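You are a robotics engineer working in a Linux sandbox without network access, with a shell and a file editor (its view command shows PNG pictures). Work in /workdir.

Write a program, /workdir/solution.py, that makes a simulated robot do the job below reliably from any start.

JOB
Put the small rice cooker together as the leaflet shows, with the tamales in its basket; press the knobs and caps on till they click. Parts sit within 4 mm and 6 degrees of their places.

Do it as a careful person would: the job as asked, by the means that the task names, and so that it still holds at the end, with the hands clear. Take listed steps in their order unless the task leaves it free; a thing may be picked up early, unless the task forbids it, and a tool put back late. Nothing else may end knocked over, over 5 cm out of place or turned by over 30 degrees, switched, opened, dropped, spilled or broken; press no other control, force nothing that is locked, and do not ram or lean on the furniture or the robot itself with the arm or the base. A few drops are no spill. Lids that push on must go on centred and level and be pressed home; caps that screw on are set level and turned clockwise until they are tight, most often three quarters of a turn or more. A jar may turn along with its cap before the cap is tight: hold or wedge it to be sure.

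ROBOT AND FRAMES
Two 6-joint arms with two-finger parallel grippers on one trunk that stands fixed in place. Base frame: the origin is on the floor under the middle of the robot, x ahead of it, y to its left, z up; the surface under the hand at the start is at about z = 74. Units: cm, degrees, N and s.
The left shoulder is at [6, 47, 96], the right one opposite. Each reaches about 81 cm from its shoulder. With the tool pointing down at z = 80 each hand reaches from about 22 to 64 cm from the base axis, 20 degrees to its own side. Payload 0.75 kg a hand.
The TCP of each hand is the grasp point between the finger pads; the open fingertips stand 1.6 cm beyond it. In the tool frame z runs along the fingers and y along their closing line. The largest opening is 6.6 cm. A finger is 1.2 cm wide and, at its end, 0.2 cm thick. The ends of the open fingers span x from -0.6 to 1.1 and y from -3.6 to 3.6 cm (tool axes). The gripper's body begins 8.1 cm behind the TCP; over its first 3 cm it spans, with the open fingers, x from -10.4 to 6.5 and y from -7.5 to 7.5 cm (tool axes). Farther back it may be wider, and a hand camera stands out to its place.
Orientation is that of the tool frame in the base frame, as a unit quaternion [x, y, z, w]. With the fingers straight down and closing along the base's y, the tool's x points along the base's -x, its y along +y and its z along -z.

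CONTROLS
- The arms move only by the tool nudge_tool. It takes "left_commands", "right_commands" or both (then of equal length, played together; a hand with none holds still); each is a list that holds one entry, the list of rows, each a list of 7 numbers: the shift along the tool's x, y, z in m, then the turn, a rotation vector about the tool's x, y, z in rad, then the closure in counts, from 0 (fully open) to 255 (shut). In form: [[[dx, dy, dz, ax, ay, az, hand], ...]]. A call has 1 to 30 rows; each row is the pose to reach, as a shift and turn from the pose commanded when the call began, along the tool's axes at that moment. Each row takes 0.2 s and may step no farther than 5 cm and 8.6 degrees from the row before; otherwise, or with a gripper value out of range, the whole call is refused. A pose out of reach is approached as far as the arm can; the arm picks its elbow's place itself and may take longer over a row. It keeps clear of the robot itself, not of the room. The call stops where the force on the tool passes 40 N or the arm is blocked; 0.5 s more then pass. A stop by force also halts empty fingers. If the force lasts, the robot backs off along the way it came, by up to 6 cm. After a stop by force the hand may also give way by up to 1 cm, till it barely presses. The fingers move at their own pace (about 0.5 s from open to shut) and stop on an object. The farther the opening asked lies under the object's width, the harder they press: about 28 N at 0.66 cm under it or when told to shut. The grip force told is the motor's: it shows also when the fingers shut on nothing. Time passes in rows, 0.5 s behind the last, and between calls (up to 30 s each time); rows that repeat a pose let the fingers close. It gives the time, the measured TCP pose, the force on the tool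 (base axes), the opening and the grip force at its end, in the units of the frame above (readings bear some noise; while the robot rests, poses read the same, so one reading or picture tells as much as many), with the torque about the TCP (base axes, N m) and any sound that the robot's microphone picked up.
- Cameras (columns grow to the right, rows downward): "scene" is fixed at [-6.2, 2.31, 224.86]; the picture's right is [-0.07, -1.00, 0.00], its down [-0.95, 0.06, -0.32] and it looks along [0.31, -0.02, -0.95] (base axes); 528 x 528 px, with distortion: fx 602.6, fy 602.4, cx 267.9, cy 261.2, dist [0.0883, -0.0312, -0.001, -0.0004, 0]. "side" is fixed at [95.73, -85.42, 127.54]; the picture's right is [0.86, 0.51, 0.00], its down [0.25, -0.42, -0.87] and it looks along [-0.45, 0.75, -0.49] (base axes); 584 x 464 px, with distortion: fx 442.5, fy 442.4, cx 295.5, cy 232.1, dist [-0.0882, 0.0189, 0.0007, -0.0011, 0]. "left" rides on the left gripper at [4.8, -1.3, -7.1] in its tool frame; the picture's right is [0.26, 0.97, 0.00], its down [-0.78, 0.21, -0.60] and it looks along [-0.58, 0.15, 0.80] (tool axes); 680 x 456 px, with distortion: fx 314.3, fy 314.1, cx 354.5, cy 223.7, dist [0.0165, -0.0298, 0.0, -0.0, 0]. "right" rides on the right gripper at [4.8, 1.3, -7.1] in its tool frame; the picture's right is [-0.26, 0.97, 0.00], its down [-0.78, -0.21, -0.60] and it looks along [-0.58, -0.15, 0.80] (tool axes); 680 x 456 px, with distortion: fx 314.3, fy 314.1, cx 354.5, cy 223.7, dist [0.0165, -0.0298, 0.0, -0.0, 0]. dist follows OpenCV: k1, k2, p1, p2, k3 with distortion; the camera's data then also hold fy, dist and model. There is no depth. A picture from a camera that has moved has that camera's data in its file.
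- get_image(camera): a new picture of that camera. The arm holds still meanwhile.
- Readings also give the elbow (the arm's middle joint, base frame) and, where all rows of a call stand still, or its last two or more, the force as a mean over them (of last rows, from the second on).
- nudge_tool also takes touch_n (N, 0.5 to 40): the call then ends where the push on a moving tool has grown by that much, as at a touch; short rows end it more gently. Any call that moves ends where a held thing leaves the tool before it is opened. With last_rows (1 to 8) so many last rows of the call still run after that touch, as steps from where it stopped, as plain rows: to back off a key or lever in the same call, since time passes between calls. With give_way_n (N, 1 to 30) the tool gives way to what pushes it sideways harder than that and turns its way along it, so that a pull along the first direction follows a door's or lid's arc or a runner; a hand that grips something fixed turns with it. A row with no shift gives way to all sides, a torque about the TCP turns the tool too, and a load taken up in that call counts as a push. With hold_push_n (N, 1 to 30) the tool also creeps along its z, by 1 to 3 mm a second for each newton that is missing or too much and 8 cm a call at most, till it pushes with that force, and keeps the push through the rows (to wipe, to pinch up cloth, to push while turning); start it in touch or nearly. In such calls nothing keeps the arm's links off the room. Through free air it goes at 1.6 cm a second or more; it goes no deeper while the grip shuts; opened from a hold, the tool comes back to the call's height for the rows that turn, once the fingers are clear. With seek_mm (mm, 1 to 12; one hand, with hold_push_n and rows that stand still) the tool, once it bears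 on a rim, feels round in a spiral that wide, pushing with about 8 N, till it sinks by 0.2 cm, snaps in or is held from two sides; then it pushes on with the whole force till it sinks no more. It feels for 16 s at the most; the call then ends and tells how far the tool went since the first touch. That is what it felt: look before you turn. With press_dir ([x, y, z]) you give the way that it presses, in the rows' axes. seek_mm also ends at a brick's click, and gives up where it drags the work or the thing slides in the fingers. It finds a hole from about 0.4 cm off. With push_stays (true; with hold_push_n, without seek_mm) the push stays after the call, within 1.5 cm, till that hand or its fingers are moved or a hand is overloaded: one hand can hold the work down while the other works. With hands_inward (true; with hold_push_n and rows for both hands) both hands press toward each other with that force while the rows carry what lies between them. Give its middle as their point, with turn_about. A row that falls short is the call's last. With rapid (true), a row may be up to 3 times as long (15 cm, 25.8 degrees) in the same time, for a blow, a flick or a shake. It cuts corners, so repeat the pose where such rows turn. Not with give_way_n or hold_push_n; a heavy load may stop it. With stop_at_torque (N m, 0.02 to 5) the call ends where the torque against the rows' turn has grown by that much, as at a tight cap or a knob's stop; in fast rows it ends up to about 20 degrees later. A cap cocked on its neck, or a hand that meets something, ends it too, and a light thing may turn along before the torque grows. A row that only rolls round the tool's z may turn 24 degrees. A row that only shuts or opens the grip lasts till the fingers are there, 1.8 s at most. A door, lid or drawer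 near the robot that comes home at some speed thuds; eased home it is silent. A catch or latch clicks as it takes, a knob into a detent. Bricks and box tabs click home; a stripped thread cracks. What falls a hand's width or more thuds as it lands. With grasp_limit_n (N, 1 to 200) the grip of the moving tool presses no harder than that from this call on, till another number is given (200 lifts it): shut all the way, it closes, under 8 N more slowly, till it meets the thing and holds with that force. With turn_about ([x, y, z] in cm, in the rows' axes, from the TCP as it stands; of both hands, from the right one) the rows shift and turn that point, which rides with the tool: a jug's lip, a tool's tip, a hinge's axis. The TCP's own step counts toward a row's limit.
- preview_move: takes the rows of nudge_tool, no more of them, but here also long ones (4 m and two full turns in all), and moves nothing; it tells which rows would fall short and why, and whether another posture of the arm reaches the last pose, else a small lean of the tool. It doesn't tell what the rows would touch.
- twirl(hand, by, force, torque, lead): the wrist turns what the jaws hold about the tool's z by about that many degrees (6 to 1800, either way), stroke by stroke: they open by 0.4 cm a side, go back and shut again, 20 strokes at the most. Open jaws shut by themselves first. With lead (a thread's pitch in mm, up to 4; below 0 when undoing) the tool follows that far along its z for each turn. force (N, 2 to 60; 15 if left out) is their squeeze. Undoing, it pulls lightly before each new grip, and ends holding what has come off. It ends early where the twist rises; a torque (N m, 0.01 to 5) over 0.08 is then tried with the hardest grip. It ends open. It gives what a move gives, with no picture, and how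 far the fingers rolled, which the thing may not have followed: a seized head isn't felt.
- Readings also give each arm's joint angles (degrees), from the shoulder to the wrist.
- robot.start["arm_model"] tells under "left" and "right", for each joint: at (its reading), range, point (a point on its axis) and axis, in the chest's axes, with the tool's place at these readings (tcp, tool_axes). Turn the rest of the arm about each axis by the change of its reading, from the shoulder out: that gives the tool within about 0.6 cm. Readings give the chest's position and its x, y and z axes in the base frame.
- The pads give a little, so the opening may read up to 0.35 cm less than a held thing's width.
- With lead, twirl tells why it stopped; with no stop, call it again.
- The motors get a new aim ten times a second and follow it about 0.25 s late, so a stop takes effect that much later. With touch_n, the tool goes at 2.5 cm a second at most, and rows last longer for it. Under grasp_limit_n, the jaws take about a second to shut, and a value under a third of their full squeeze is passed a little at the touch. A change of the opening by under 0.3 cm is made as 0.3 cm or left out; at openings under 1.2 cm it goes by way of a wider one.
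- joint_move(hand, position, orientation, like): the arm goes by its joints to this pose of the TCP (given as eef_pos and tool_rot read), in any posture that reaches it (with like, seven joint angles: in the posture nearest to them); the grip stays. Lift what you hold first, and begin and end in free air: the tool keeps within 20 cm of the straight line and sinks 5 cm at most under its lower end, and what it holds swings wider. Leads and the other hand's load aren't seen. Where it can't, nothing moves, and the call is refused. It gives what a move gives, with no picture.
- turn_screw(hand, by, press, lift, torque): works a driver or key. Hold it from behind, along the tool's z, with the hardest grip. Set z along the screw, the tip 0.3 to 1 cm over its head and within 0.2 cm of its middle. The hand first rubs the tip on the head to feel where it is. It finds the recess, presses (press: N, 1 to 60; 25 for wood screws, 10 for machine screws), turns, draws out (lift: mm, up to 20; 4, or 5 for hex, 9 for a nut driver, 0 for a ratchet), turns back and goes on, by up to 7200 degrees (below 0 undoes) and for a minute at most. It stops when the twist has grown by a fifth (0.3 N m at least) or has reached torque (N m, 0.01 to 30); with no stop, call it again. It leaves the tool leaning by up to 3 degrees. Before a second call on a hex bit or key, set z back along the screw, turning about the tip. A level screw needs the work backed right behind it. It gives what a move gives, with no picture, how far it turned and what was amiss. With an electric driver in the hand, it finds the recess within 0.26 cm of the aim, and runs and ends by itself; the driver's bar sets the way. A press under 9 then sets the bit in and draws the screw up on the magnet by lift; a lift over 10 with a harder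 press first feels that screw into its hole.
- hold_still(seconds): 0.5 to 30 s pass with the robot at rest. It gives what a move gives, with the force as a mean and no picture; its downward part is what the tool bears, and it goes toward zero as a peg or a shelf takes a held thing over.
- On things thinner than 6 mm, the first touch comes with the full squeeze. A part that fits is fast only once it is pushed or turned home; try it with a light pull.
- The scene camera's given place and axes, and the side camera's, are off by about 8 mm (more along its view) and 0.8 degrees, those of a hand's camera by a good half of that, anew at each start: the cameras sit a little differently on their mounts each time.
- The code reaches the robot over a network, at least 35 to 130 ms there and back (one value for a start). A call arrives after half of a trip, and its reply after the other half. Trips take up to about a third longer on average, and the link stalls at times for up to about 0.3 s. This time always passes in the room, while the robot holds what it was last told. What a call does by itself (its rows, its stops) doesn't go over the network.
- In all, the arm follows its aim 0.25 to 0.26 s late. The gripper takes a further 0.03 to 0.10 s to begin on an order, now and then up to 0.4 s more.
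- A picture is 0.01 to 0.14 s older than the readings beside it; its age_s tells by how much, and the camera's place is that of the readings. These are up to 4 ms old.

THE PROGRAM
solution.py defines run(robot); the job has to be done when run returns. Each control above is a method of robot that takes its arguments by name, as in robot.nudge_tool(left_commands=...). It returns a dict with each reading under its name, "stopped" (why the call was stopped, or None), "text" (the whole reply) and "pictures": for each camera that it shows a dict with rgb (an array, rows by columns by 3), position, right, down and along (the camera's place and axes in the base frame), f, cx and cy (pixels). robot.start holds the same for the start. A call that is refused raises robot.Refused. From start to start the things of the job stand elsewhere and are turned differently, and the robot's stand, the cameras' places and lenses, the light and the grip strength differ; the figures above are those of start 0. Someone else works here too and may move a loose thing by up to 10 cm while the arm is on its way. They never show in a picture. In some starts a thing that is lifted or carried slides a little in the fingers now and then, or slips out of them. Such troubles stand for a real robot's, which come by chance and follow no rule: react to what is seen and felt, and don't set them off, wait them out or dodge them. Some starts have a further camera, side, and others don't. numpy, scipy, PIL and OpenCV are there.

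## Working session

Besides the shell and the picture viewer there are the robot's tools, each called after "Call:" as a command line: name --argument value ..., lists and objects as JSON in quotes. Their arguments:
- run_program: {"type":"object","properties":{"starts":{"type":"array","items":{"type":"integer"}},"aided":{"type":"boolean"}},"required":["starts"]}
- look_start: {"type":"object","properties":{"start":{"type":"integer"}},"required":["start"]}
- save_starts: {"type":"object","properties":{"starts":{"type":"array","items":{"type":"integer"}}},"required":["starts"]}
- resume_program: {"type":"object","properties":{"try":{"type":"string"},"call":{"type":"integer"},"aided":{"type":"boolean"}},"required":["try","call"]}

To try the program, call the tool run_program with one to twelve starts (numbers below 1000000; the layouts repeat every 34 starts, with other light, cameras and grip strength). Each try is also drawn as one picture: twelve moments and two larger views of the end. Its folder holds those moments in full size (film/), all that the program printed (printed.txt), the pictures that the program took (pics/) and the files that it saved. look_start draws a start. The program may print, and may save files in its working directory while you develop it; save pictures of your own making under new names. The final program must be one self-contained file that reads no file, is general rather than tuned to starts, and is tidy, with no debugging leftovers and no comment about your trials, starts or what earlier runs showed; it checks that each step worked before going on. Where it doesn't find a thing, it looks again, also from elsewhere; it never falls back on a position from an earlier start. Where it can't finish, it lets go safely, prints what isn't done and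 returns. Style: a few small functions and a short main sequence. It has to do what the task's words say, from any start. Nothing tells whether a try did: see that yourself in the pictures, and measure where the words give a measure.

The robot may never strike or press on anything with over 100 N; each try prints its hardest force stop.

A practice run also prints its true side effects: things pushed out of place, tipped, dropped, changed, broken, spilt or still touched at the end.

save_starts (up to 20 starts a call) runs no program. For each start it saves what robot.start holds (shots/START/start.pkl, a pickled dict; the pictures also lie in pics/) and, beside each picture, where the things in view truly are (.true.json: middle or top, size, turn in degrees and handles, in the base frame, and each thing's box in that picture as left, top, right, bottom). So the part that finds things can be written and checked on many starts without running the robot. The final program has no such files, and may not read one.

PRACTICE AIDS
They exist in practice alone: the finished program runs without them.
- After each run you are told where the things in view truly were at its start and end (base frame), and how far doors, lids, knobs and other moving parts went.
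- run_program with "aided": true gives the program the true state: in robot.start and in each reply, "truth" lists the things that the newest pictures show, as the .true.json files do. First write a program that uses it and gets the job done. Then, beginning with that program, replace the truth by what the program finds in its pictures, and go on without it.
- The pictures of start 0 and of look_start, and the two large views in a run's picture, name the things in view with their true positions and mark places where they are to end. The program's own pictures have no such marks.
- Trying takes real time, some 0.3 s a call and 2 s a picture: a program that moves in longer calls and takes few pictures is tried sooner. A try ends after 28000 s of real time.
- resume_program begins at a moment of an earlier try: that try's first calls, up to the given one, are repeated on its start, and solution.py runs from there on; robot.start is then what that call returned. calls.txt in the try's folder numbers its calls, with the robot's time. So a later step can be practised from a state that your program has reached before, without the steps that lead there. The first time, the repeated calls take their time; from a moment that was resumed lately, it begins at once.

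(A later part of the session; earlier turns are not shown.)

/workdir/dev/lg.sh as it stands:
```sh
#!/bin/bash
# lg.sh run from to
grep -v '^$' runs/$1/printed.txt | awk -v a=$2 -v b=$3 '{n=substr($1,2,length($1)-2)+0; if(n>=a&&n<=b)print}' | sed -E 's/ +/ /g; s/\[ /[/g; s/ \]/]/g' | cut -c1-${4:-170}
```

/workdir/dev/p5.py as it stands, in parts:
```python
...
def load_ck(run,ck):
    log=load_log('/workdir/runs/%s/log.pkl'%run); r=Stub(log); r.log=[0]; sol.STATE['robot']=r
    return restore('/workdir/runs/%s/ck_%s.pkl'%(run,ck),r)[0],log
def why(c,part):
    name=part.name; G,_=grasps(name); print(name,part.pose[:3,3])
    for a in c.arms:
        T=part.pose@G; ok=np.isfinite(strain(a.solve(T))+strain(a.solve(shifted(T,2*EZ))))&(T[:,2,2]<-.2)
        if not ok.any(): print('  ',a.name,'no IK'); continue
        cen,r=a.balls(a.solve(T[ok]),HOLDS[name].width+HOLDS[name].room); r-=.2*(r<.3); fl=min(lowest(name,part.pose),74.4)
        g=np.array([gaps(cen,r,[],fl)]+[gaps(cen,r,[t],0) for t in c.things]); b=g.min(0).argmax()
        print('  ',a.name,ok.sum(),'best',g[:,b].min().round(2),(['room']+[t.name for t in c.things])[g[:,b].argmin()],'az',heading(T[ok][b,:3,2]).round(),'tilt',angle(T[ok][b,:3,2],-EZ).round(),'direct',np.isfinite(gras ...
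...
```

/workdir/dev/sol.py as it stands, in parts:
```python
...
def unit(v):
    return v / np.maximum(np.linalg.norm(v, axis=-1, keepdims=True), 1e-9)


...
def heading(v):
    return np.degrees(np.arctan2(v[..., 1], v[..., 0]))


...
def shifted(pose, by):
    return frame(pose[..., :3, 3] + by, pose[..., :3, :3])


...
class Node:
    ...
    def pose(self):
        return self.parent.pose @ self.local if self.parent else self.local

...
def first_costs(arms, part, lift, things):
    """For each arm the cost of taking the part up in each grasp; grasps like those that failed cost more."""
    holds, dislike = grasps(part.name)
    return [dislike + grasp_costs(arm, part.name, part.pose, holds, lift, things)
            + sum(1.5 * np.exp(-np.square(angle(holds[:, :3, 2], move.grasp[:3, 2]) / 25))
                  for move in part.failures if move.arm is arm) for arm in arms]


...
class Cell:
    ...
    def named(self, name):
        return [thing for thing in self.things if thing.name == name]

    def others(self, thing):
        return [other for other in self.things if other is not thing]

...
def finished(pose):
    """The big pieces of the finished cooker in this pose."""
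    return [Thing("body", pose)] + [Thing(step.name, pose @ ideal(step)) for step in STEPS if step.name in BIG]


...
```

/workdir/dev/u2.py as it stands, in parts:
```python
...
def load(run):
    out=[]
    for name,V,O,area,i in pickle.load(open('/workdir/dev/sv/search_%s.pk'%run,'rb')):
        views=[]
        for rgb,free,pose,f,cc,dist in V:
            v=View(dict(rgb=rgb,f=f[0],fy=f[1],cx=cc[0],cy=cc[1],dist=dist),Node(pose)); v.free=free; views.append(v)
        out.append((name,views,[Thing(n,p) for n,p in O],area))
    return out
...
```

```bash
cd /workdir/dev; export OMP_NUM_THREADS=1; cat q2.py; python q2.py 032_start1033 0 482 "paddle holder" | tail -8; cat > w7.py <<'E'
import pickle,sys,numpy as np
np.set_printoptions(precision=2,suppress=True)
from scipy.spatial.transform import Rotation as R
log=pickle.load(open('/workdir/runs/%s/log.pkl'%sys.argv[1],'rb')); h=sys.argv[4]
for i in range(int(sys.argv[2]),int(sys.argv[3])+1):
    n,k,o,t=log[i]
    if n=='nudge_tool':
        c=k.get(h+'_commands'); print(i,len(c[0]) if c else '-',np.array(c[0][-1][:3])*100 if c else '',o[h+'_eef_pos'],'F',o[h+'_contact_force'],o[h+'_opening'],(o['stopped'] or '')[:30])
    else: print(i,k['camera'],[(x['name'],x['centre'],x['tilt'],x['foot_top_z'][0]) for x in o.get('truth') or [] if any(s in x['name'] for s in sys.argv[5:])])
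E
python w7.py 032_start240 144 172 left pot body; python w7.py 032_start235 532 566 left cup body
```

```text
import sys,pickle,numpy as np
from score import *
log=pickle.load(open('/workdir/runs/%s/log.pkl'%sys.argv[1],'rb')); a,b=int(sys.argv[2]),int(sys.argv[3]); names=sys.argv[4].split(',')
for i,T,now in states(log):
    if a<=i<=b:
        n,k,o,t=log[i]
        print(i,n[:5],' '.join('%s %s y%d T%d'%(m[:3],np.round(now[m][0]['centre'],2),now[m][0]['yaw'],now[m][0]['tilt']) for m in names if m in now))
475 nudge pad [ 39.1 -19.2  76.2] y27 T83
476 nudge pad [ 39.1 -19.2  76.2] y27 T83
477 nudge pad [ 39.1 -19.2  76.2] y27 T83
478 get_i pad [ 39.1 -19.2  76.2] y27 T83
479 nudge pad [ 39.1 -19.2  76.2] y27 T83
480 get_i pad [ 39.1 -19.2  76.2] y27 T83
481 nudge pad [ 39.1 -19.2  76.2] y27 T83
482 nudge pad [ 39.1 -19.2  76.2] y27 T83
144 -  [39.91, 13.47, 98.91] F [-7.2, 5.6, -4.2] 0.33 
145 left [('small cooker body', [40.6, 4.6, 79.7], 0, 74.0), ('small inner pot', [42.5, 6.6, 93.6], 0, 88.9)]
146 right [('small cooker body', [40.6, 4.6, 79.7], 0, 74.0), ('small inner pot', [42.5, 6.6, 93.6], 0, 88.9)]
147 5 [0.48 0.02 2.06] [39.72, 13.14, 97.2] F [0.9, 0.6, 1.3] 0.33 
148 left [('small cooker body', [40.6, 4.6, 79.7], 0, 74.0), ('small inner pot', [42.3, 6.3, 91.9], 0, 87.1)]
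149 right [('small cooker body', [40.6, 4.6, 79.7], 0, 74.0), ('small inner pot', [42.3, 6.3, 91.9], 0, 87.1)]
150 2 [ 0.66 -0.25  0.72] [39.84, 13.27, 96.24] F [0.8, -1.2, 0.6] 0.33 
151 2 [ 0.26 -0.1   0.58] [39.85, 13.4, 95.59] F [-1.3, 1.7, -0.3] 0.33 
152 5 [0.03 0.22 0.84] [39.83, 13.1, 94.89] F [0.5, 3.0, 2.3] 0.33 
153 9 [ 2.78 -0.73  5.98] [40.45, 13.58, 90.14] F [-0.9, 10.0, 25.3] 0.55 
154 5 [ 0.05 -0.09  2.04] [40.37, 13.57, 89.97] F [-6.2, 5.1, 0.9] 0.59 stopped in row 5 (left hand): 
155 2 [0. 0. 0.] [40.38, 13.57, 89.99] F [-3.6, 3.6, 3.1] 0.59 
156 6 [-1.31  0.45 -3.88] [40.4, 13.41, 92.15] F [3.3, -3.7, -7.0] 0.3 
157 11 [-20.44  -5.44 -19.45] [26.11, 16.58, 117.13] F [1.4, -1.9, -6.0] 0.3 
158 11 [29.42 -1.8   9.82] [48.16, 24.28, 99.25] F [1.4, -0.6, 2.5] 0.3 
159 7 [ 4.58 -0.6  11.48] [48.54, 24.16, 86.86] F [1.5, 0.3, 0.9] 0.3 
160 left [('small cooker body', [41.0, 4.0, 79.7], 0, 74.0), ('small inner pot', [54.6, 20.3, 82.2], 1, 77.4)]
161 5 [ 0.95 -0.41  1.6 ] [48.36, 24.6, 85.06] F [0.2, 0.8, 1.3] 0.3 
162 5 [-0.01  0.53  0.64] [48.43, 24.34, 84.27] F [-6.5, 3.0, -0.1] 0.3 
163 2 [0. 0. 0.] [48.44, 24.24, 84.25] F [-6.4, 3.4, 0.6] 2.52 
164 8 [-0.58  0.34 -6.87] [49.18, 25.83, 88.93] F [0.4, -0.9, -5.5] 2.52 
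165 -  [49.2, 25.83, 88.98] F [0.9, -0.9, -4.6] 2.52 
166 -  [49.24, 25.8, 89.1] F [2.0, -1.7, -4.5] 2.52 
167 2 [0. 0. 0.] [49.27, 25.83, 89.16] F [-0.1, -0.6, -4.6] 3.18 
168 29 [-4.78 -0.88  1.7 ] [46.33, 21.94, 90.9] F [-2.0, 2.6, 0.5] 3.18 
169 2 [1.06 0.21 3.19] [46.35, 22.17, 87.9] F [-0.3, -0.5, 2.8] 3.18 
170 scene [('small cooker body', [41.0, 4.0, 79.7], 0, 74.0), ('small inner pot', [54.5, 20.5, 79.1], 0, 74.4)]
171 left [('small cooker body', [41.0, 4.0, 79.7], 0, 74.0), ('small inner pot', [54.5, 20.5, 79.1], 0, 74.4)]
172 7 [-0.23  0.05  5.04] [47.57, 24.33, 83.66] F [1.0, -2.1, 3.3] 3.18 
532 6 [5.6  4.05 6.87] [44.63, 8.39, 89.0] F [-6.6, 4.4, 2.4] 4.39 
533 left [('small cooker body', [48.8, -2.3, 79.7], 0, 74.0), ('drip cup', [45.2, 8.1, 87.4], 1, 84.9)]
534 5 [1.09 0.09 0.85] [44.77, 8.13, 87.62] F [-5.3, 3.7, 1.9] 4.39 
535 left [('small cooker body', [48.8, -2.3, 79.7], 0, 74.0), ('drip cup', [45.4, 7.8, 86.0], 1, 83.5)]
536 2 [ 0.74 -0.38  0.2 ] [44.77, 8.15, 87.24] F [2.3, 0.1, 1.9] 4.39 
537 2 [0.45 0.01 0.25] [44.68, 8.2, 86.69] F [-0.9, -0.1, 2.9] 4.39 
538 5 [0.79 0.03 0.47] [44.78, 8.11, 86.25] F [-1.4, 1.6, 6.3] 4.39 
539 7 [-3.23  0.63 -2.07] [44.81, 8.33, 87.04] F [-1.3, -0.3, -6.5] 4.39 
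540 5 [ 1.8  -0.37  1.47] [44.93, 8.03, 87.11] F [-3.4, 2.1, 1.8] 4.39 
541 6 [ 1.6  -0.63  0.48] [44.59, 8.24, 86.09] F [-0.1, -0.7, 5.1] 4.39 
542 7 [-3.3   0.58 -1.84] [44.55, 8.29, 86.89] F [0.2, 0.1, -4.8] 4.39 
543 6 [1.99 0.04 1.1 ] [44.84, 8.26, 86.83] F [-6.6, 5.4, 1.4] 4.39 
544 5 [ 1.08 -0.33  0.72] [45.0, 8.11, 86.39] F [2.1, 0.5, 6.1] 4.39 
545 6 [-3.05  0.08 -1.68] [44.85, 8.19, 87.08] F [7.3, -3.6, -4.4] 4.39 
546 5 [-1.76  0.24 -1.01] [44.72, 8.2, 88.8] F [-0.3, 0.0, -5.3] 4.39 
547 left [('small cooker body', [48.8, -2.3, 79.7], 0, 74.0), ('drip cup', [45.3, 7.9, 87.2], 1, 84.7)]
548 6 [ 2.9  -0.48  1.75] [44.78, 8.04, 88.0] F [1.7, 0.4, 2.6] 4.39 
549 left [('small cooker body', [48.8, -2.3, 79.7], 0, 74.0), ('drip cup', [45.3, 7.8, 86.4], 1, 83.9)]
550 2 [ 0.75 -0.18  0.33] [44.7, 8.2, 87.25] F [1.2, 0.2, 2.1] 4.39 
551 2 [ 0.32 -0.04  0.33] [44.63, 8.18, 86.75] F [1.9, -0.3, 2.1] 4.39 
552 5 [ 0.82 -0.07  0.52] [44.56, 8.07, 85.92] F [1.8, 0.9, 3.6] 4.39 
553 6 [2.13 0.48 1.14] [44.5, 7.69, 85.76] F [-22.0, 16.4, 26.0] 4.39 
554 6 [ 2.59 -0.13  0.92] [44.39, 7.6, 85.74] F [-2.8, 0.9, 2.1] 4.36 stopped in row 3 (left hand): 
555 2 [0. 0. 0.] [44.39, 7.6, 85.74] F [-2.5, 1.5, 1.6] 4.36 
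556 7 [-3.64  0.3  -2.1 ] [44.44, 7.61, 88.31] F [0.3, -0.6, -4.4] 4.36 
557 6 [ 0.16  5.95 -8.28] [51.35, 13.51, 92.6] F [2.4, -1.4, -5.2] 4.36 
558 7 [ 9.87  2.7  10.65] [55.22, 10.07, 80.86] F [-8.8, 4.5, 3.7] 4.36 
559 left [('small cooker body', [48.8, -2.3, 79.7], 0, 74.0), ('drip cup', [55.8, 10.1, 79.2], 10, 76.3)]
560 5 [ 2.01 -0.12  0.76] [55.08, 10.33, 78.7] F [-9.3, 3.7, 4.8] 4.36 
561 5 [0.83 0.17 0.47] [55.31, 10.31, 78.19] F [-9.3, 3.7, 6.4] 4.36 
562 5 [ 0.61 -0.73  0.44] [55.37, 10.26, 78.16] F [-5.5, 4.5, 9.2] 4.36 
563 2 [0. 0. 0.] [55.02, 10.27, 77.48] F [1.7, -0.3, 1.9] 6.17 
564 9 [-1.55  0.72 -6.28] [54.92, 14.67, 79.76] F [10.0, -3.4, -5.8] 6.17 
565 -  [54.91, 14.67, 79.78] F [9.2, -3.5, -4.7] 6.17 
566 2 [0. 0. 0.] [54.89, 14.69, 79.79] F [10.6, -3.3, -6.0] 6.57 
```

```bash
cd /workdir/dev; export OMP_NUM_THREADS=1; cat > w8.py <<'E'
from p5 import *
for run,cks in (('032_start240',(37,57,130,165,200,481)),('032_start1022',(57,534))):
  for ck in cks:
    c,log=load_ck(run,ck); b=c.named('body')[0]; h=c.named('paddle holder')[0]
    way=unit(h.pose[:3,3]-b.pose[:3,3])
    f=lambda th:np.min(first_costs(c.arms,h,2,th)).round(1)
    print(run,ck,b.pose[:2,3],heading(b.pose[:3,0]).round(),h.pose[:2,3],'free',f([]),'now',f(c.others(h)),'finished',[f(finished(shifted(b.pose,d*way))) for d in (0,.3,.6,1,1.5)])
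c,log=load_ck('032_start240',481); why(c,c.named('paddle holder')[0])
E
python w8.py; python q2.py 032_start1033 0 482 "paddle holder" | awk '{k=$4$5$6$7$8$9$10; if(k!=l)print; l=k}'; cd ..; dev/lg.sh 032_start1033 466 482
```

```text
032_start240 37 [36.71  4.33] 2.0 [54.31  2.27] free 0.0 now 0.0 finished [np.float64(0.1), np.float64(0.1), np.float64(0.1), np.float64(0.1), np.float64(0.4)]
032_start240 57 [41.66  5.91] -39.0 [54.34  2.24] free 0.0 now 1.6 finished [np.float64(1.6), np.float64(2.6), np.float64(inf), np.float64(inf), np.float64(inf)]
032_start240 130 [41.67  5.96] -39.0 [54.33  2.25] free 0.0 now 1.5 finished [np.float64(1.5), np.float64(2.3), np.float64(inf), np.float64(inf), np.float64(inf)]
032_start240 165 [41.66  5.92] -40.0 [54.32  2.3 ] free 0.0 now 1.6 finished [np.float64(1.6), np.float64(2.4), np.float64(inf), np.float64(inf), np.float64(inf)]
032_start240 200 [41.93  5.46] -39.0 [54.38  2.38] free 0.0 now inf finished [np.float64(inf), np.float64(inf), np.float64(inf), np.float64(inf), np.float64(inf)]
032_start240 481 [41.94  5.47] -39.0 [54.39  2.46] free 0.0 now inf finished [np.float64(inf), np.float64(inf), np.float64(inf), np.float64(inf), np.float64(inf)]
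032_start1022 57 [42.43  6.32] -38.0 [55.06  2.91] free 0.0 now 1.8 finished [np.float64(1.8), np.float64(3.7), np.float64(inf), np.float64(inf), np.float64(inf)]
032_start1022 534 [42.44  6.42] -38.0 [55.27  3.17] free 0.0 now 1.9 finished [np.float64(1.9), np.float64(3.4), np.float64(inf), np.float64(inf), np.float64(inf)]
paddle holder [54.39  2.46 73.84]
   left 249 best -1.42 body az -100.0 tilt 60.0 direct 0
   right 140 best 0.01 body az 90.0 tilt 60.0 direct 0
0 start pad [ 37.1 -15.5  77.4] y12 T0
472 nudge pad [ 38.9 -19.   76.4] y29 T90
473 get_i pad [ 39.1 -19.2  76.2] y27 T83
[469] cooker outer lid 0.63 66
[469] placed lid knob 0.55/0.63 off [0.03 0.07 0.02] t0.1 y0.0 | err [0.03 0.04 0.02] T0 z4.2
[469] final lid knob 0.00 off [0.04 0.08 0.01] t0.2 y0.0 | err [0.04 0.06 0.01] T0 z4.2
[469] checkpoint 469 t=710
[469] plan paddle holder right 0.0 True tilt 20.0 lean 0.0 0.0 0.0 roll 0.0
[474] pick paddle holder 0.10/0.17 | err [-3.98 -0.83 1.2] T83
[474] TROUBLE the paddle holder is not where it was
[480] search paddle holder 2 0.52 [40.55 -21.94 76.12] 87.0
[480] checkpoint 480 t=726
[480] plan paddle holder right 0.09 True tilt 40.0 lean 0.0 0.0 -0.1 roll 0.0
```

```bash
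cd /workdir && wc -l src/*.py && cat src/i_job.py
```

```text
    80 src/a_geometry.py
   189 src/b_shapes.py
   145 src/c_vision.py
   159 src/d_belief.py
   204 src/e_arm.py
   225 src/f_find.py
   151 src/g_plan.py
   270 src/h_cell.py
   700 src/i_job.py
  2123 total
# ---------------------------------------------------------------- handling

# A part, the one that bears it, its place on that and its turn against the body; the height over that place
# where it has to find its way in, the height where it is clear of everything, and whether it clicks.
Step = namedtuple("Step", "name base offset yaw entry clear click")
STEPS = (
    Step("timer knob", "body", (-2.6, -12.9, 4.04), 0, 0.78, 0.9, True),
    Step("button cap", "body", (2.6, -12.9, 4.04), 0, 0.78, 0.9, True),
    Step("pot", "body", (0, 0, 3.98), 0, 7.45, 7.6, False),
    Step("basket", "pot", (0, 0, 8.63), 0, 0.6, 0.8, False),
    Step("tamale", "basket", (0, 4.24, 1.2), 0, 0.0, 0.5, False),
    Step("tamale", "basket", (0, -4.24, 1.2), 0, 0.0, 0.5, False),
    Step("tamale", "basket", (0, 0, 1.2), 0, 0.0, 0.5, False),
    Step("inner lid", "basket", (0, 0, 4.28), 0, 0.7, 0.8, False),
    Step("outer lid", "inner lid", (0, 0, 0.2), 0, 2.0, 4.2, False),
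    Step("float valve", "outer lid", (-5.5, 0, 1.15), 0, 1.22, 1.3, False),
    Step("vent cap", "outer lid", (5.5, 0, 2.4), 0, 0.9, 1.2, True),
    Step("lid knob", "inner lid", (0, 0, 4.2), 0, 0.9, 1.0, True),
    Step("paddle holder", "body", (9.3, -8.4, 3.95), 0, 4.45, 4.5, False),
    Step("drip cup", "body", (-9.3, -8.4, 5.22), 0, 3.18, 3.2, False),
    Step("paddle", "paddle holder", (0, 0, 0.45), 47.9, 5.65, 5.8, False),
)
HOVER = 2.4
TURNABLE = ("basket", "outer lid")
ROLLS = (-14, 14, -28, 28)

# Where a part is tried, three times a look, relative to where it is believed to go in.
PECKS = np.vstack([np.zeros((2, 3)), turn(EZ, 137.5 * np.arange(16)) @ EX * np.linspace(0.08, 0.25, 16)[:, None]])


def ideal(step):
    """The part's place in the body's frame."""
    below = next((ideal(other) for other in STEPS if other.name == step.base), np.eye(4))
    return below @ upright(step.offset, step.yaw)


def seat(things, step, trueness=0.0):
    """Where the part belongs: on its base as that now sits or, with more trueness, as that ought to sit."""
    base, body = (next(thing for thing in things if thing.name == name) for name in (step.base, "body"))
    axes = body.pose[:3, :3]
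    if step.base in TURNABLE:
        axes = axes @ turn(EZ, wrap(heading((inv(body.pose) @ base.pose)[:3, 0]), KINDS[step.base].period))
    pose = frame(base.pose[:3, 3], axes) @ upright(step.offset, step.yaw)
    return twisted(pose, twist_between(pose, body.pose @ ideal(step)) * trueness * [1, 1, 0, 0, 0, 1])


def variants(step):
    """The poses, relative to the seat, in which the part may be let go, and how little each is liked."""
    turns = [upright((0, 0, 0), yaw) for yaw in range(0, 360, KINDS[step.name].period or 10)]
    if step.name == "tamale":
        return [(frame(drop * EZ, turn(EX, lean)) @ pose, abs(lean) / 7)
                for pose in turns for lean, drop in ((0, 0.4), (7, 0.2), (-7, 0.2), (14, 0.25), (-14, 0.25))]
    if step.name == "paddle":
        return [(pose @ upright((0, 0, 0), skew), abs(skew) / 4) for pose in turns for skew in (0, 12, -12)]
    return [(shifted(pose, 0.4 * EZ * (step.name == "pot")), 0.0) for pose in turns]


def misfit(part, goal):
    """How far the part's middle is aside from and above the goal, how far it tilts and how far it is turned."""
    local, kind = inv(goal) @ part.pose, KINDS[part.name]
    x, y, z = apply(local, kind.height / 2 * EZ)
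    yaw = abs(wrap(heading(local[:3, 0]), kind.period)) if kind.period else 0.0
    return np.array([np.hypot(x, y), abs(z - kind.height / 2), angle(local[:3, 2], EZ), yaw])


def fault(things, part, turn_allowed=6.0):
    """How far the part is off its seat; 1 is as far as is allowed."""
    if part.step.click or part.parent is None:
        return 0.0 if part.clicked else np.inf
    allowed = np.array([0.4, 0.45, 2.6 if part.name in BIG else 6, turn_allowed])
    truenesses = (0, 0.9) if part.name in WATCHED and part.name != "paddle" else (0,)
    return max((misfit(part, seat(things, part.step, trueness)) / allowed).max() for trueness in truenesses)


def tool_goal(arm, target, rise=0.0):
    """The tool pose that brings the held part, as it now sits in the fingers, over the target."""
    part, target = arm.held, shifted(target, rise * EZ)
    held = inv(arm.tool.pose) @ part.pose
    if not KINDS[part.name].period:
        target = target @ upright((0, 0, 0), heading((arm.grasp @ held)[:3, 0]))
    return target @ inv(held)


def loose_parts(cell):
    return [thing for thing in cell.things if thing.parent is None and thing.name not in ("body", *FIXTURES)]


def holding(arm):
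    return arm.held is not None and arm.opening > HOLDS[arm.held.name].width / 2


def opening_for(cell, part, move):
    """As wide an opening as there is room for round the part."""
    hold, q = HOLDS[part.name], move.arm.solve(part.pose @ move.grasp)
    openings = np.minimum(hold.width + np.maximum([3.0, 2.0, 1.4, 0], hold.room), WIDEST)
    rooms = np.array([gaps(*move.arm.balls(q, opening), cell.things, min(lowest(part.name, part.pose), TABLE + 0.4))
                      for opening in openings])
    return openings[np.argmax(rooms > min(0.3, rooms[-1] - 0.05))]


def see_table(cell):
    """Sees from overhead that the big loose things are still where they were."""
    view = cell.view()
    for thing in cell.named("body") + loose_parts(cell):
        share, amount = view.support(thing, cell.things, 2.5)
        note("overhead", thing.name, round(share, 2), round(amount)) if amount > 110 and share < 0.45 else 0  # DBG
        if amount > 110 and share < 0.3:
            cell.lost.add(thing)
    if cell.lost:
        raise Trouble("something has been moved")


def reach_for(cell, part, move):
    """Brings the open fingers round the part, seeing on the way that it and its neighbours are still where they were."""
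    arm, planned = move.arm, part.pose
    cell.withdraw(arm.partner)
    arm.set_fingers(opening_for(cell, part, move))
    cell.travel(arm, arm.solve(part.pose @ move.grasp @ frame(-BACK_OFF * EZ)))
    if len(part.failures) < 4:
        see_table(cell)
    for close in (False, True):
        view = cell.view(arm)
        share = cell.track([view], part, ROLLS if part.name == "paddle" and part.pose[2, 2] < 0.7 else ())
        if part.name in TURNABLE and not close:
            cell.orient([view], part)
        check("pick", cell, part, share, [view])  # DBG
        if share < (FAINT if part.name == "tamale" else FAIR):
            cell.lost.add(part)
            raise Trouble(f"the {part.name} is not where it was")
        cell.refresh([view])
        if np.linalg.norm(twist_between(planned, part.pose) / spread(1.5, 12)) > 1:
            raise Trouble(f"the {part.name} stands otherwise than was thought")
        for _ in range(3):
            lag, force = arm.lag(part.pose @ move.grasp), arm.reading("contact_force")[2]
            if 0.6 < lag[2] < 3 and force > 15:
                raise Trouble(f"something keeps the hand from the {part.name}")
            if np.linalg.norm(lag) > 0.22 and not (0 < lag[2] < 0.6 and force > 9):
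                arm.move(part.pose @ move.grasp)


def grip(cell, part, move):
    """Shuts the fingers on the part, which from then on rides with them."""
    arm, width, opening = move.arm, HOLDS[part.name].width, move.arm.opening
    cell.lost.add(part)
    arm.set_fingers(0, grasp_limit_n=5 if part.name == "tamale" else 200)
    note("grip", arm.opening, arm.reading("finger_force"), arm.lag(part.pose @ move.grasp), arm.reading("contact_force"))  # DBG
    if not -0.6 < arm.opening - width < 0.3 or arm.opening < width / 2:
        arm.set_fingers(opening)
        raise Trouble(f"the fingers missed the {part.name}")
    aside = apply(inv(arm.tool.pose) @ part.pose @ move.grasp, PAD)[1]
    arm.pinch.local, arm.held, arm.grasp, arm.clicked, arm.snags = frame(PAD), part, move.grasp, False, 0
    cell.attach(part, arm.pinch, spread(0.02, 0.1))
< truncated lines 211-469 >
...n the table."""
    for arm in cell.arms:
        free_hand(cell, arm)
    for thing in sorted(cell.lost, key=lambda thing: (thing.name != "body", thing.name)):
        if not ((thing.parent or thing.name == "body") and thing in cell.things and see_again(cell, thing)):
            cell.search(thing)
            if thing.step and thing.pose[2, 3] > TABLE + 3 and misfit(thing, seat(cell.things, thing.step))[0] < 9:
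                cell.attach(thing, cell.named(thing.step.base)[0], spread(0.2, 1.5))


def views_of_cooker(cell):
    for arm in cell.arms:
        watch(cell, arm)
    views = [cell.view(arm) for arm in cell.arms]
    cell.refresh(views)
    return views


def see_again(cell, thing):
    """Looks from both sides for the body, or a part on it, near where it is believed to be."""
    views = views_of_cooker(cell)
    cell.belief.doubt(thing, spread(0.7, 4), 1)
    share = cell.track(views, thing, np.outer(range(8, 49, 8), (1, -1)).ravel().tolist() if KINDS[thing.name].period else ())
    check("inspect", cell, thing, share, views)  # DBG
    if share > (FAIR if thing.parent else SURE):
        cell.lost.discard(thing)
    return thing not in cell.lost


# ---------------------------------------------------------------- what to do next

# A part and its move, how far to lift it first, and whether it is engaged in its seat already.
Errand = namedtuple("Errand", "part move lift engaged")
AWKWARD = 9.0


def lift_of(part):
    return part.step.clear + 1 if part.parent else 4.5 if part.name == "paddle" else 2.0


def awkwardness(pose):
    """How badly the body stands for the arms; up to 1 will do."""
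    x, y = pose[..., 0, 3], pose[..., 1, 3]
    askew = wrap(heading(pose[..., :3, 0]) + 90 - 2 * y - 8 * np.sign(y))
    return np.max([(np.hypot(x - 6, 47 - np.abs(y)) - 57) / 9.5, (48 - x) / 12, np.abs(y) / 14, np.abs(askew) / 60], 0)


def finished(pose):
    """The big pieces of the finished cooker in this pose."""
    return [Thing("body", pose)] + [Thing(step.name, pose @ ideal(step)) for step in STEPS if step.name in BIG]


def strands(cell, pose, crowded=False):
    """Whether the finished cooker, in this pose, would keep the arms from a part that they could take up else."""
    def cost(part, things):
        gone = ["body", *itertools.takewhile(part.name.__ne__, (step.name for step in STEPS))]
        crowd = [thing for thing in cell.others(part) if crowded and thing.name not in gone]
        return np.min(first_costs(cell.arms, part, lift_of(part), things + crowd))

    return any(cost(part, finished(pose)) > 4 > cost(part, []) for part in loose_parts(cell)
               if np.linalg.norm(part.pose[:3, 3] - pose[:3, 3]) < 24)


def clear_away(cell, part, rests, ghosts=()):
    """An errand that takes the part to one of the rests, an early one rather, or None."""
    others, targets = cell.others(part), [(rest, 0.003 * i) for i, rest in enumerate(rests)]
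    first = first_costs(cell.arms, part, lift_of(part), others)
    move = best_move(cell.arms, part.name, grasps(part.name)[0], first, targets, HOVER, [*others, *ghosts])
    return Errand(part, move._replace(final=False), lift_of(part), False) if move.cost < AWKWARD else None


def stroke(cell, body, way, others):
    """An errand that drags the body as far through these poses as one grasp allows, or None."""
    (holds, dislike), errand = grasps("body"), None
    worst = np.array(first_costs(cell.arms, body, 1, others))
    for pose in way[1:]:
        for arm, costs in zip(cell.arms, worst):
            ok = costs < 3
            costs[ok] = np.maximum(costs[ok], dislike[ok] + grasp_costs(arm, "body", pose, holds[ok], 1, others))
        if worst.min() < 3:
            side, i = np.unravel_index(worst.argmin(), worst.shape)
            errand = Errand(body, Move(worst.min(), cell.arms[side], holds[i], pose, False), 0, False)
    return errand


def stands(cell, body, others):
    """Better poses for the body, best first, each with the things that are in the way of sliding it there."""
    steps = np.mgrid[-7:8, -7:8, -11:12].reshape(3, -1).T
    poses = upright(body.pose[:3, 3] + steps * [1.5, 1.5, 0], heading(body.pose[:3, 0]) + 15 * steps[:, 2])
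    ways = (np.rint(np.linspace(0, steps, 12)).astype(int) - steps[0]) @ [15 * 23, 23, 1]
    (points, radii), foot = body.shape.skin, body.shape.corners[body.shape.corners[:, 2] < 1]
    rooms = np.array([np.concatenate([gaps(apply(batch, points), radii, [thing], 0) for batch in np.split(poses, 15)])
                      for thing in others])
    blocks = rooms[:, ways].min(1) < np.minimum(rooms[:, ways[0]] - 0.1, 1.2)
    troubles = [9 if thing.name in FIXTURES or np.min(first_costs(cell.arms, thing, lift_of(thing), cell.others(thing))) > 6
                else 0.3 + 0.3 * (thing.name in (*BIG, *TOP_HEAVY)) for thing in others]
    mats = on_mats(cell.mats, apply(poses, foot)).sum(1)
    averted = np.sign(sum(thing.pose[1, 3] for thing in cell.named("tamale"))) * wrap(heading(poses[:, :3, 0]) + 90) < -20
    costs = (awkwardness(poses) + troubles @ blocks + 0.15 * (mats[ways].max(0) - mats[ways[0]]) - 0.1 * rooms.min(0).clip(1.2)
             + np.linalg.norm(steps * [0.03, 0.03, 0.02], axis=1) + 0.3 * averted)
    good = (awkwardness(poses) < max(awkwardness(body.pose) - 0.2, 0.88)) & steps.any(1)
    costs = np.where(good & (apply(poses, foot)[..., 0].min(1) > cell.bounds[0, 0] - 3), costs, 9).reshape(-1, 23)
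    good = (costs < 5) & (costs <= np.sort(costs)[:, 2:3])
    return [(poses[i], list(itertools.compress(others, blocks[:, i]))) for i in sorted(np.flatnonzero(good), key=costs.item)]


def bring_round(cell):
    """An errand toward standing the empty body better, if it is too far, faces away or shuts a part off; else None."""
    body = cell.named("body")[0]
    if body.placings > 11 or any(thing.parent for thing in cell.things if thing.name in BIG):
        return None
    if awkwardness(body.pose) < 1 and not strands(cell, body.pose):
        return None
    others, body.placings = [thing for thing in cell.things if not thing.rides_on(body)], body.placings + 1
    for pose, blockers in stands(cell, body, others):
        if awkwardness(pose) > 1 or not (strands(cell, pose) or strands(cell, pose, True)):
            way = [twisted(body.pose, share * twist_between(body.pose, pose)) for share in np.linspace(0, 1, 9)]
            ghosts = [Thing("body", stop) for stop in way[1:-1]] + finished(pose)
            errand = stroke(cell, body, way, [thing for thing in others if thing not in blockers])
            if errand and blockers:
                errand = clear_away(cell, blockers[0], cell.rests(blockers[0], blockers[0].pose[:2, 3], ghosts), ghosts)
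            if errand:
                note("stand", pose[:2, 3], heading(pose[:3, 0]).round(), [thing.name for thing in blockers])  # DBG
                return errand
    body.placings = np.inf


def onward(cell, step, part, things, rests):
    """The next errand for a part on its way to its seat."""
    goal = seat(cell.things, step)
    engaged = bool(part.parent) and part.name in WATCHED and np.all(misfit(part, goal) < (1, 0.3, 8, 20))
    lift = lift_of(part) if not engaged else 0.8 if part.name == "tamale" else 0.2
    targets = [(goal @ pose, cost) for pose, cost in variants(step)
               if not engaged or angle((goal @ pose)[:3, 0], part.pose[:3, 0]) < 25]
    move = plan(cell.arms, part, lift, targets, 0.5 if engaged else step.clear + HOVER, things, [] if engaged else rests)
    return Errand(part, move, lift, engaged)


def make_room(cell, step, errand):
    """An errand that takes a loose thing out of the way of this one, if that helps; else this one."""
    part, places = errand.part, np.array([errand.part.pose[:3, 3], seat(cell.things, step)[:3, 3], (cell.bounds[0, 0] + 4, 0, TABLE)])
    near = sorted((thing.shape.distance(apply(inv(thing.pose), places)).min(), i, thing)
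                  for i, thing in enumerate(loose_parts(cell)) if thing is not part)
    for *_, blocker in near[:6]:
        things = [thing for thing in cell.others(part) if thing is not blocker]
        freed = onward(cell, step, part, things, cell.rests(part)[:60])
        if freed.move.cost < min(AWKWARD, errand.move.cost - 2):
            arm, grasp = freed.move.arm, freed.move.grasp[None]
            rests = [rest for rest in cell.rests(blocker, blocker.pose[:2, 3]) if sum(
                grasp_costs(arm, part.name, pose, grasp, rise, [Thing(blocker.name, rest)])[0]
                for pose, rise in ((part.pose, freed.lift), (freed.move.target, HOVER))) < freed.move.cost + 0.2]
            if first := clear_away(cell, blocker, rests):
                return first
    return errand


def next_errand(cell, step):
    """What to take up next, and where to put it, to get on with the step."""
    parts = [part for part in cell.things if part.step is step] or [part for part in cell.named(step.name) if not part.step]
    for name, found in (("body", cell.named("body")), (step.name, parts)):
        if not found:
            cell.lost = {Thing(name, upright((50, 0, TABLE)))}
            raise Trouble(f"the {name} has not been seen yet")
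    if errand := bring_round(cell):
        return errand
    errands = [onward(cell, step, part, cell.others(part), []) for part in parts]
    errand = min(errands, key=lambda errand: errand.move.cost)
    if errand.move.cost > 3 and not errand.engaged:
        errands = [onward(cell, step, part, cell.others(part), cell.rests(part)) for part in parts]
        errand = min(errands, key=lambda errand: errand.move.cost)
    errand = make_room(cell, step, errand) if errand.move.cost > AWKWARD and not errand.engaged else errand
    if errand.move.arm is None:
        cell.lost.add(errand.part)
        errand.part.placings += 2
        raise Trouble(f"no arm can take the {step.name} to its place")
    return errand


def suited_target(cell, arm, targets, rise):
    """Of the (pose, cost) targets, the one that suits the way in which the held part has come to sit in the fingers."""
    part = arm.held
    move = best_move([arm], part.name, (inv(part.pose) @ arm.tool.pose)[None], [np.zeros(1)], targets, rise, cell.others(part))
    if move.arm is None:
        raise Trouble(f"the {part.name} is held the wrong way")
    return move.target


def topple(cell, arm):
    """Lets a tamale that was taken up standing on its narrow side go aslant, so that it comes to lie flat."""
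    arm.move(shifted(arm.tool.pose, 2 * EZ))
    rolls = [frame(2.7 * EZ, turn(EX, roll)) @ frame(-1.14 * EZ) for roll in (52, -52)]
    targets = [(rest @ roll, 0.003 * i) for i, rest in enumerate(cell.rests(arm.held)[:300]) for roll in rolls]
    part, target = arm.held, suited_target(cell, arm, targets, HOVER)
    carry(cell, arm, target)
    cell.lost.add(part)


def advance(cell, step):
    """Runs one errand toward getting the step done."""
    part, move, lift, engaged = next_errand(cell, step)
    part.step, variant = step if move.final else part.step, inv(seat(cell.things, step)) @ move.target
    note("plan", part.name, move.arm.name, round(move.cost, 2), move.final or (move.target[:2, 3].round(), heading(move.target[:3, 0]).round()), "engaged" * int(engaged), "tilt", angle(move.grasp[:3, 2], -EZ).round(), "lean", angle(variant[:3, 2], EZ).round(), variant[2, 3].round(1), move.grasp[0, 3].round(1), "roll", np.degrees(np.arcsin(move.grasp[2, 1])).round())  # DBG
    part.failures.append(move)
    reach_for(cell, part, move)
    grip(cell, part, move)
    if part.name == "body":
        drag(cell, move.arm, move.target)
    elif part.name == "tamale" and move.arm.opening < 2.5:
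        topple(cell, move.arm)
    else:
        lift_up(cell, move.arm, lift)
        if move.final and part.name == "paddle" and not engaged:
            targets = [(seat(cell.things, step) @ pose, cost) for pose, cost in variants(step)]
            variant = inv(seat(cell.things, step)) @ suited_target(cell, move.arm, targets, step.clear + HOVER)
        place(cell, step, move.arm, variant, engaged) if move.final else carry(cell, move.arm, move.target)
    part.failures.pop()


def seated(cell):
    return {part.step: part for part in cell.things if part.step and part.parent and part not in cell.lost}


def pending(cell):
    """The steps that are still to do. A part that is nearly right is corrected a few times, unless it is covered."""
    done = seated(cell)
    top = max((i for i, step in enumerate(STEPS) if step in done and step.name in (*BIG, "lid knob")), default=0)

    def good(part):
        laden = any(other.parent is part for other in cell.things)
        allowed = 0.55 + 0.08 * part.placings + laden * (0.25 if part.name == "outer lid" else 0.7)
        return fault(cell.things, part, 2.8 if part.name in TURNABLE else 6) <= (2.5 if part.placings > 4 else allowed)

    return [step for i, step in enumerate(STEPS) if step not in done or i >= top and not good(done[step])]


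def review(cell):
    """Looks the finished cooker over from both sides. Tells which steps have come undone."""
    with contextlib.suppress(Trouble):
        views = views_of_cooker(cell)
        for part in seated(cell).values():
            shares = [share for share, amount in (view.support(part, cell.things, 2.5) for view in views) if amount > 25]
            if max(shares, default=1) < FAIR:
                cell.lost.add(part)
    return pending(cell)


def assemble(cell):
    """Works through the steps, with as many errands and fresh attempts as each takes."""
    attempts, troubled = Counter(), False
    while steps := pending(cell) or review(cell):
        attempts[steps[0]] += 1
        if attempts[steps[0]] > 24:
            raise Trouble(f"the {steps[0].name} could not be put in its place")
        try:
            recover(cell) if troubled or cell.lost else advance(cell, steps[0])
            troubled = False
            checkpoint(cell)  # DBG
        except Trouble as trouble:
            note("TROUBLE", trouble)  # DBG
            troubled = True


def stand_clear(cell, arm):
    """Leaves nothing in the hand, and takes it away from the things."""
    for _ in range(5):
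        with contextlib.suppress(Trouble):
            free_hand(cell, arm)
            return cell.withdraw(arm)


def report(cell):
    done = seated(cell)
    undone = [step.name for step in STEPS
              if step not in done or done[step].placings > 4 and fault(cell.things, done[step]) > 1]
    print(f"Not done, or not well in place: {', '.join(undone)}." if undone else "The rice cooker is put together.")


def run(robot):
    cell = Cell(robot)
    cell = resumed(cell)  # DBG
    try:
        cell.survey()
        checkpoint(cell)  # DBG
        assemble(cell)
    except Exception as error:
        print(f"Giving up: {error}")
        traceback.print_exc(file=__import__("sys").stdout)  # DBG
    for arm in cell.arms:
        stand_clear(cell, arm)
    report(cell)
```

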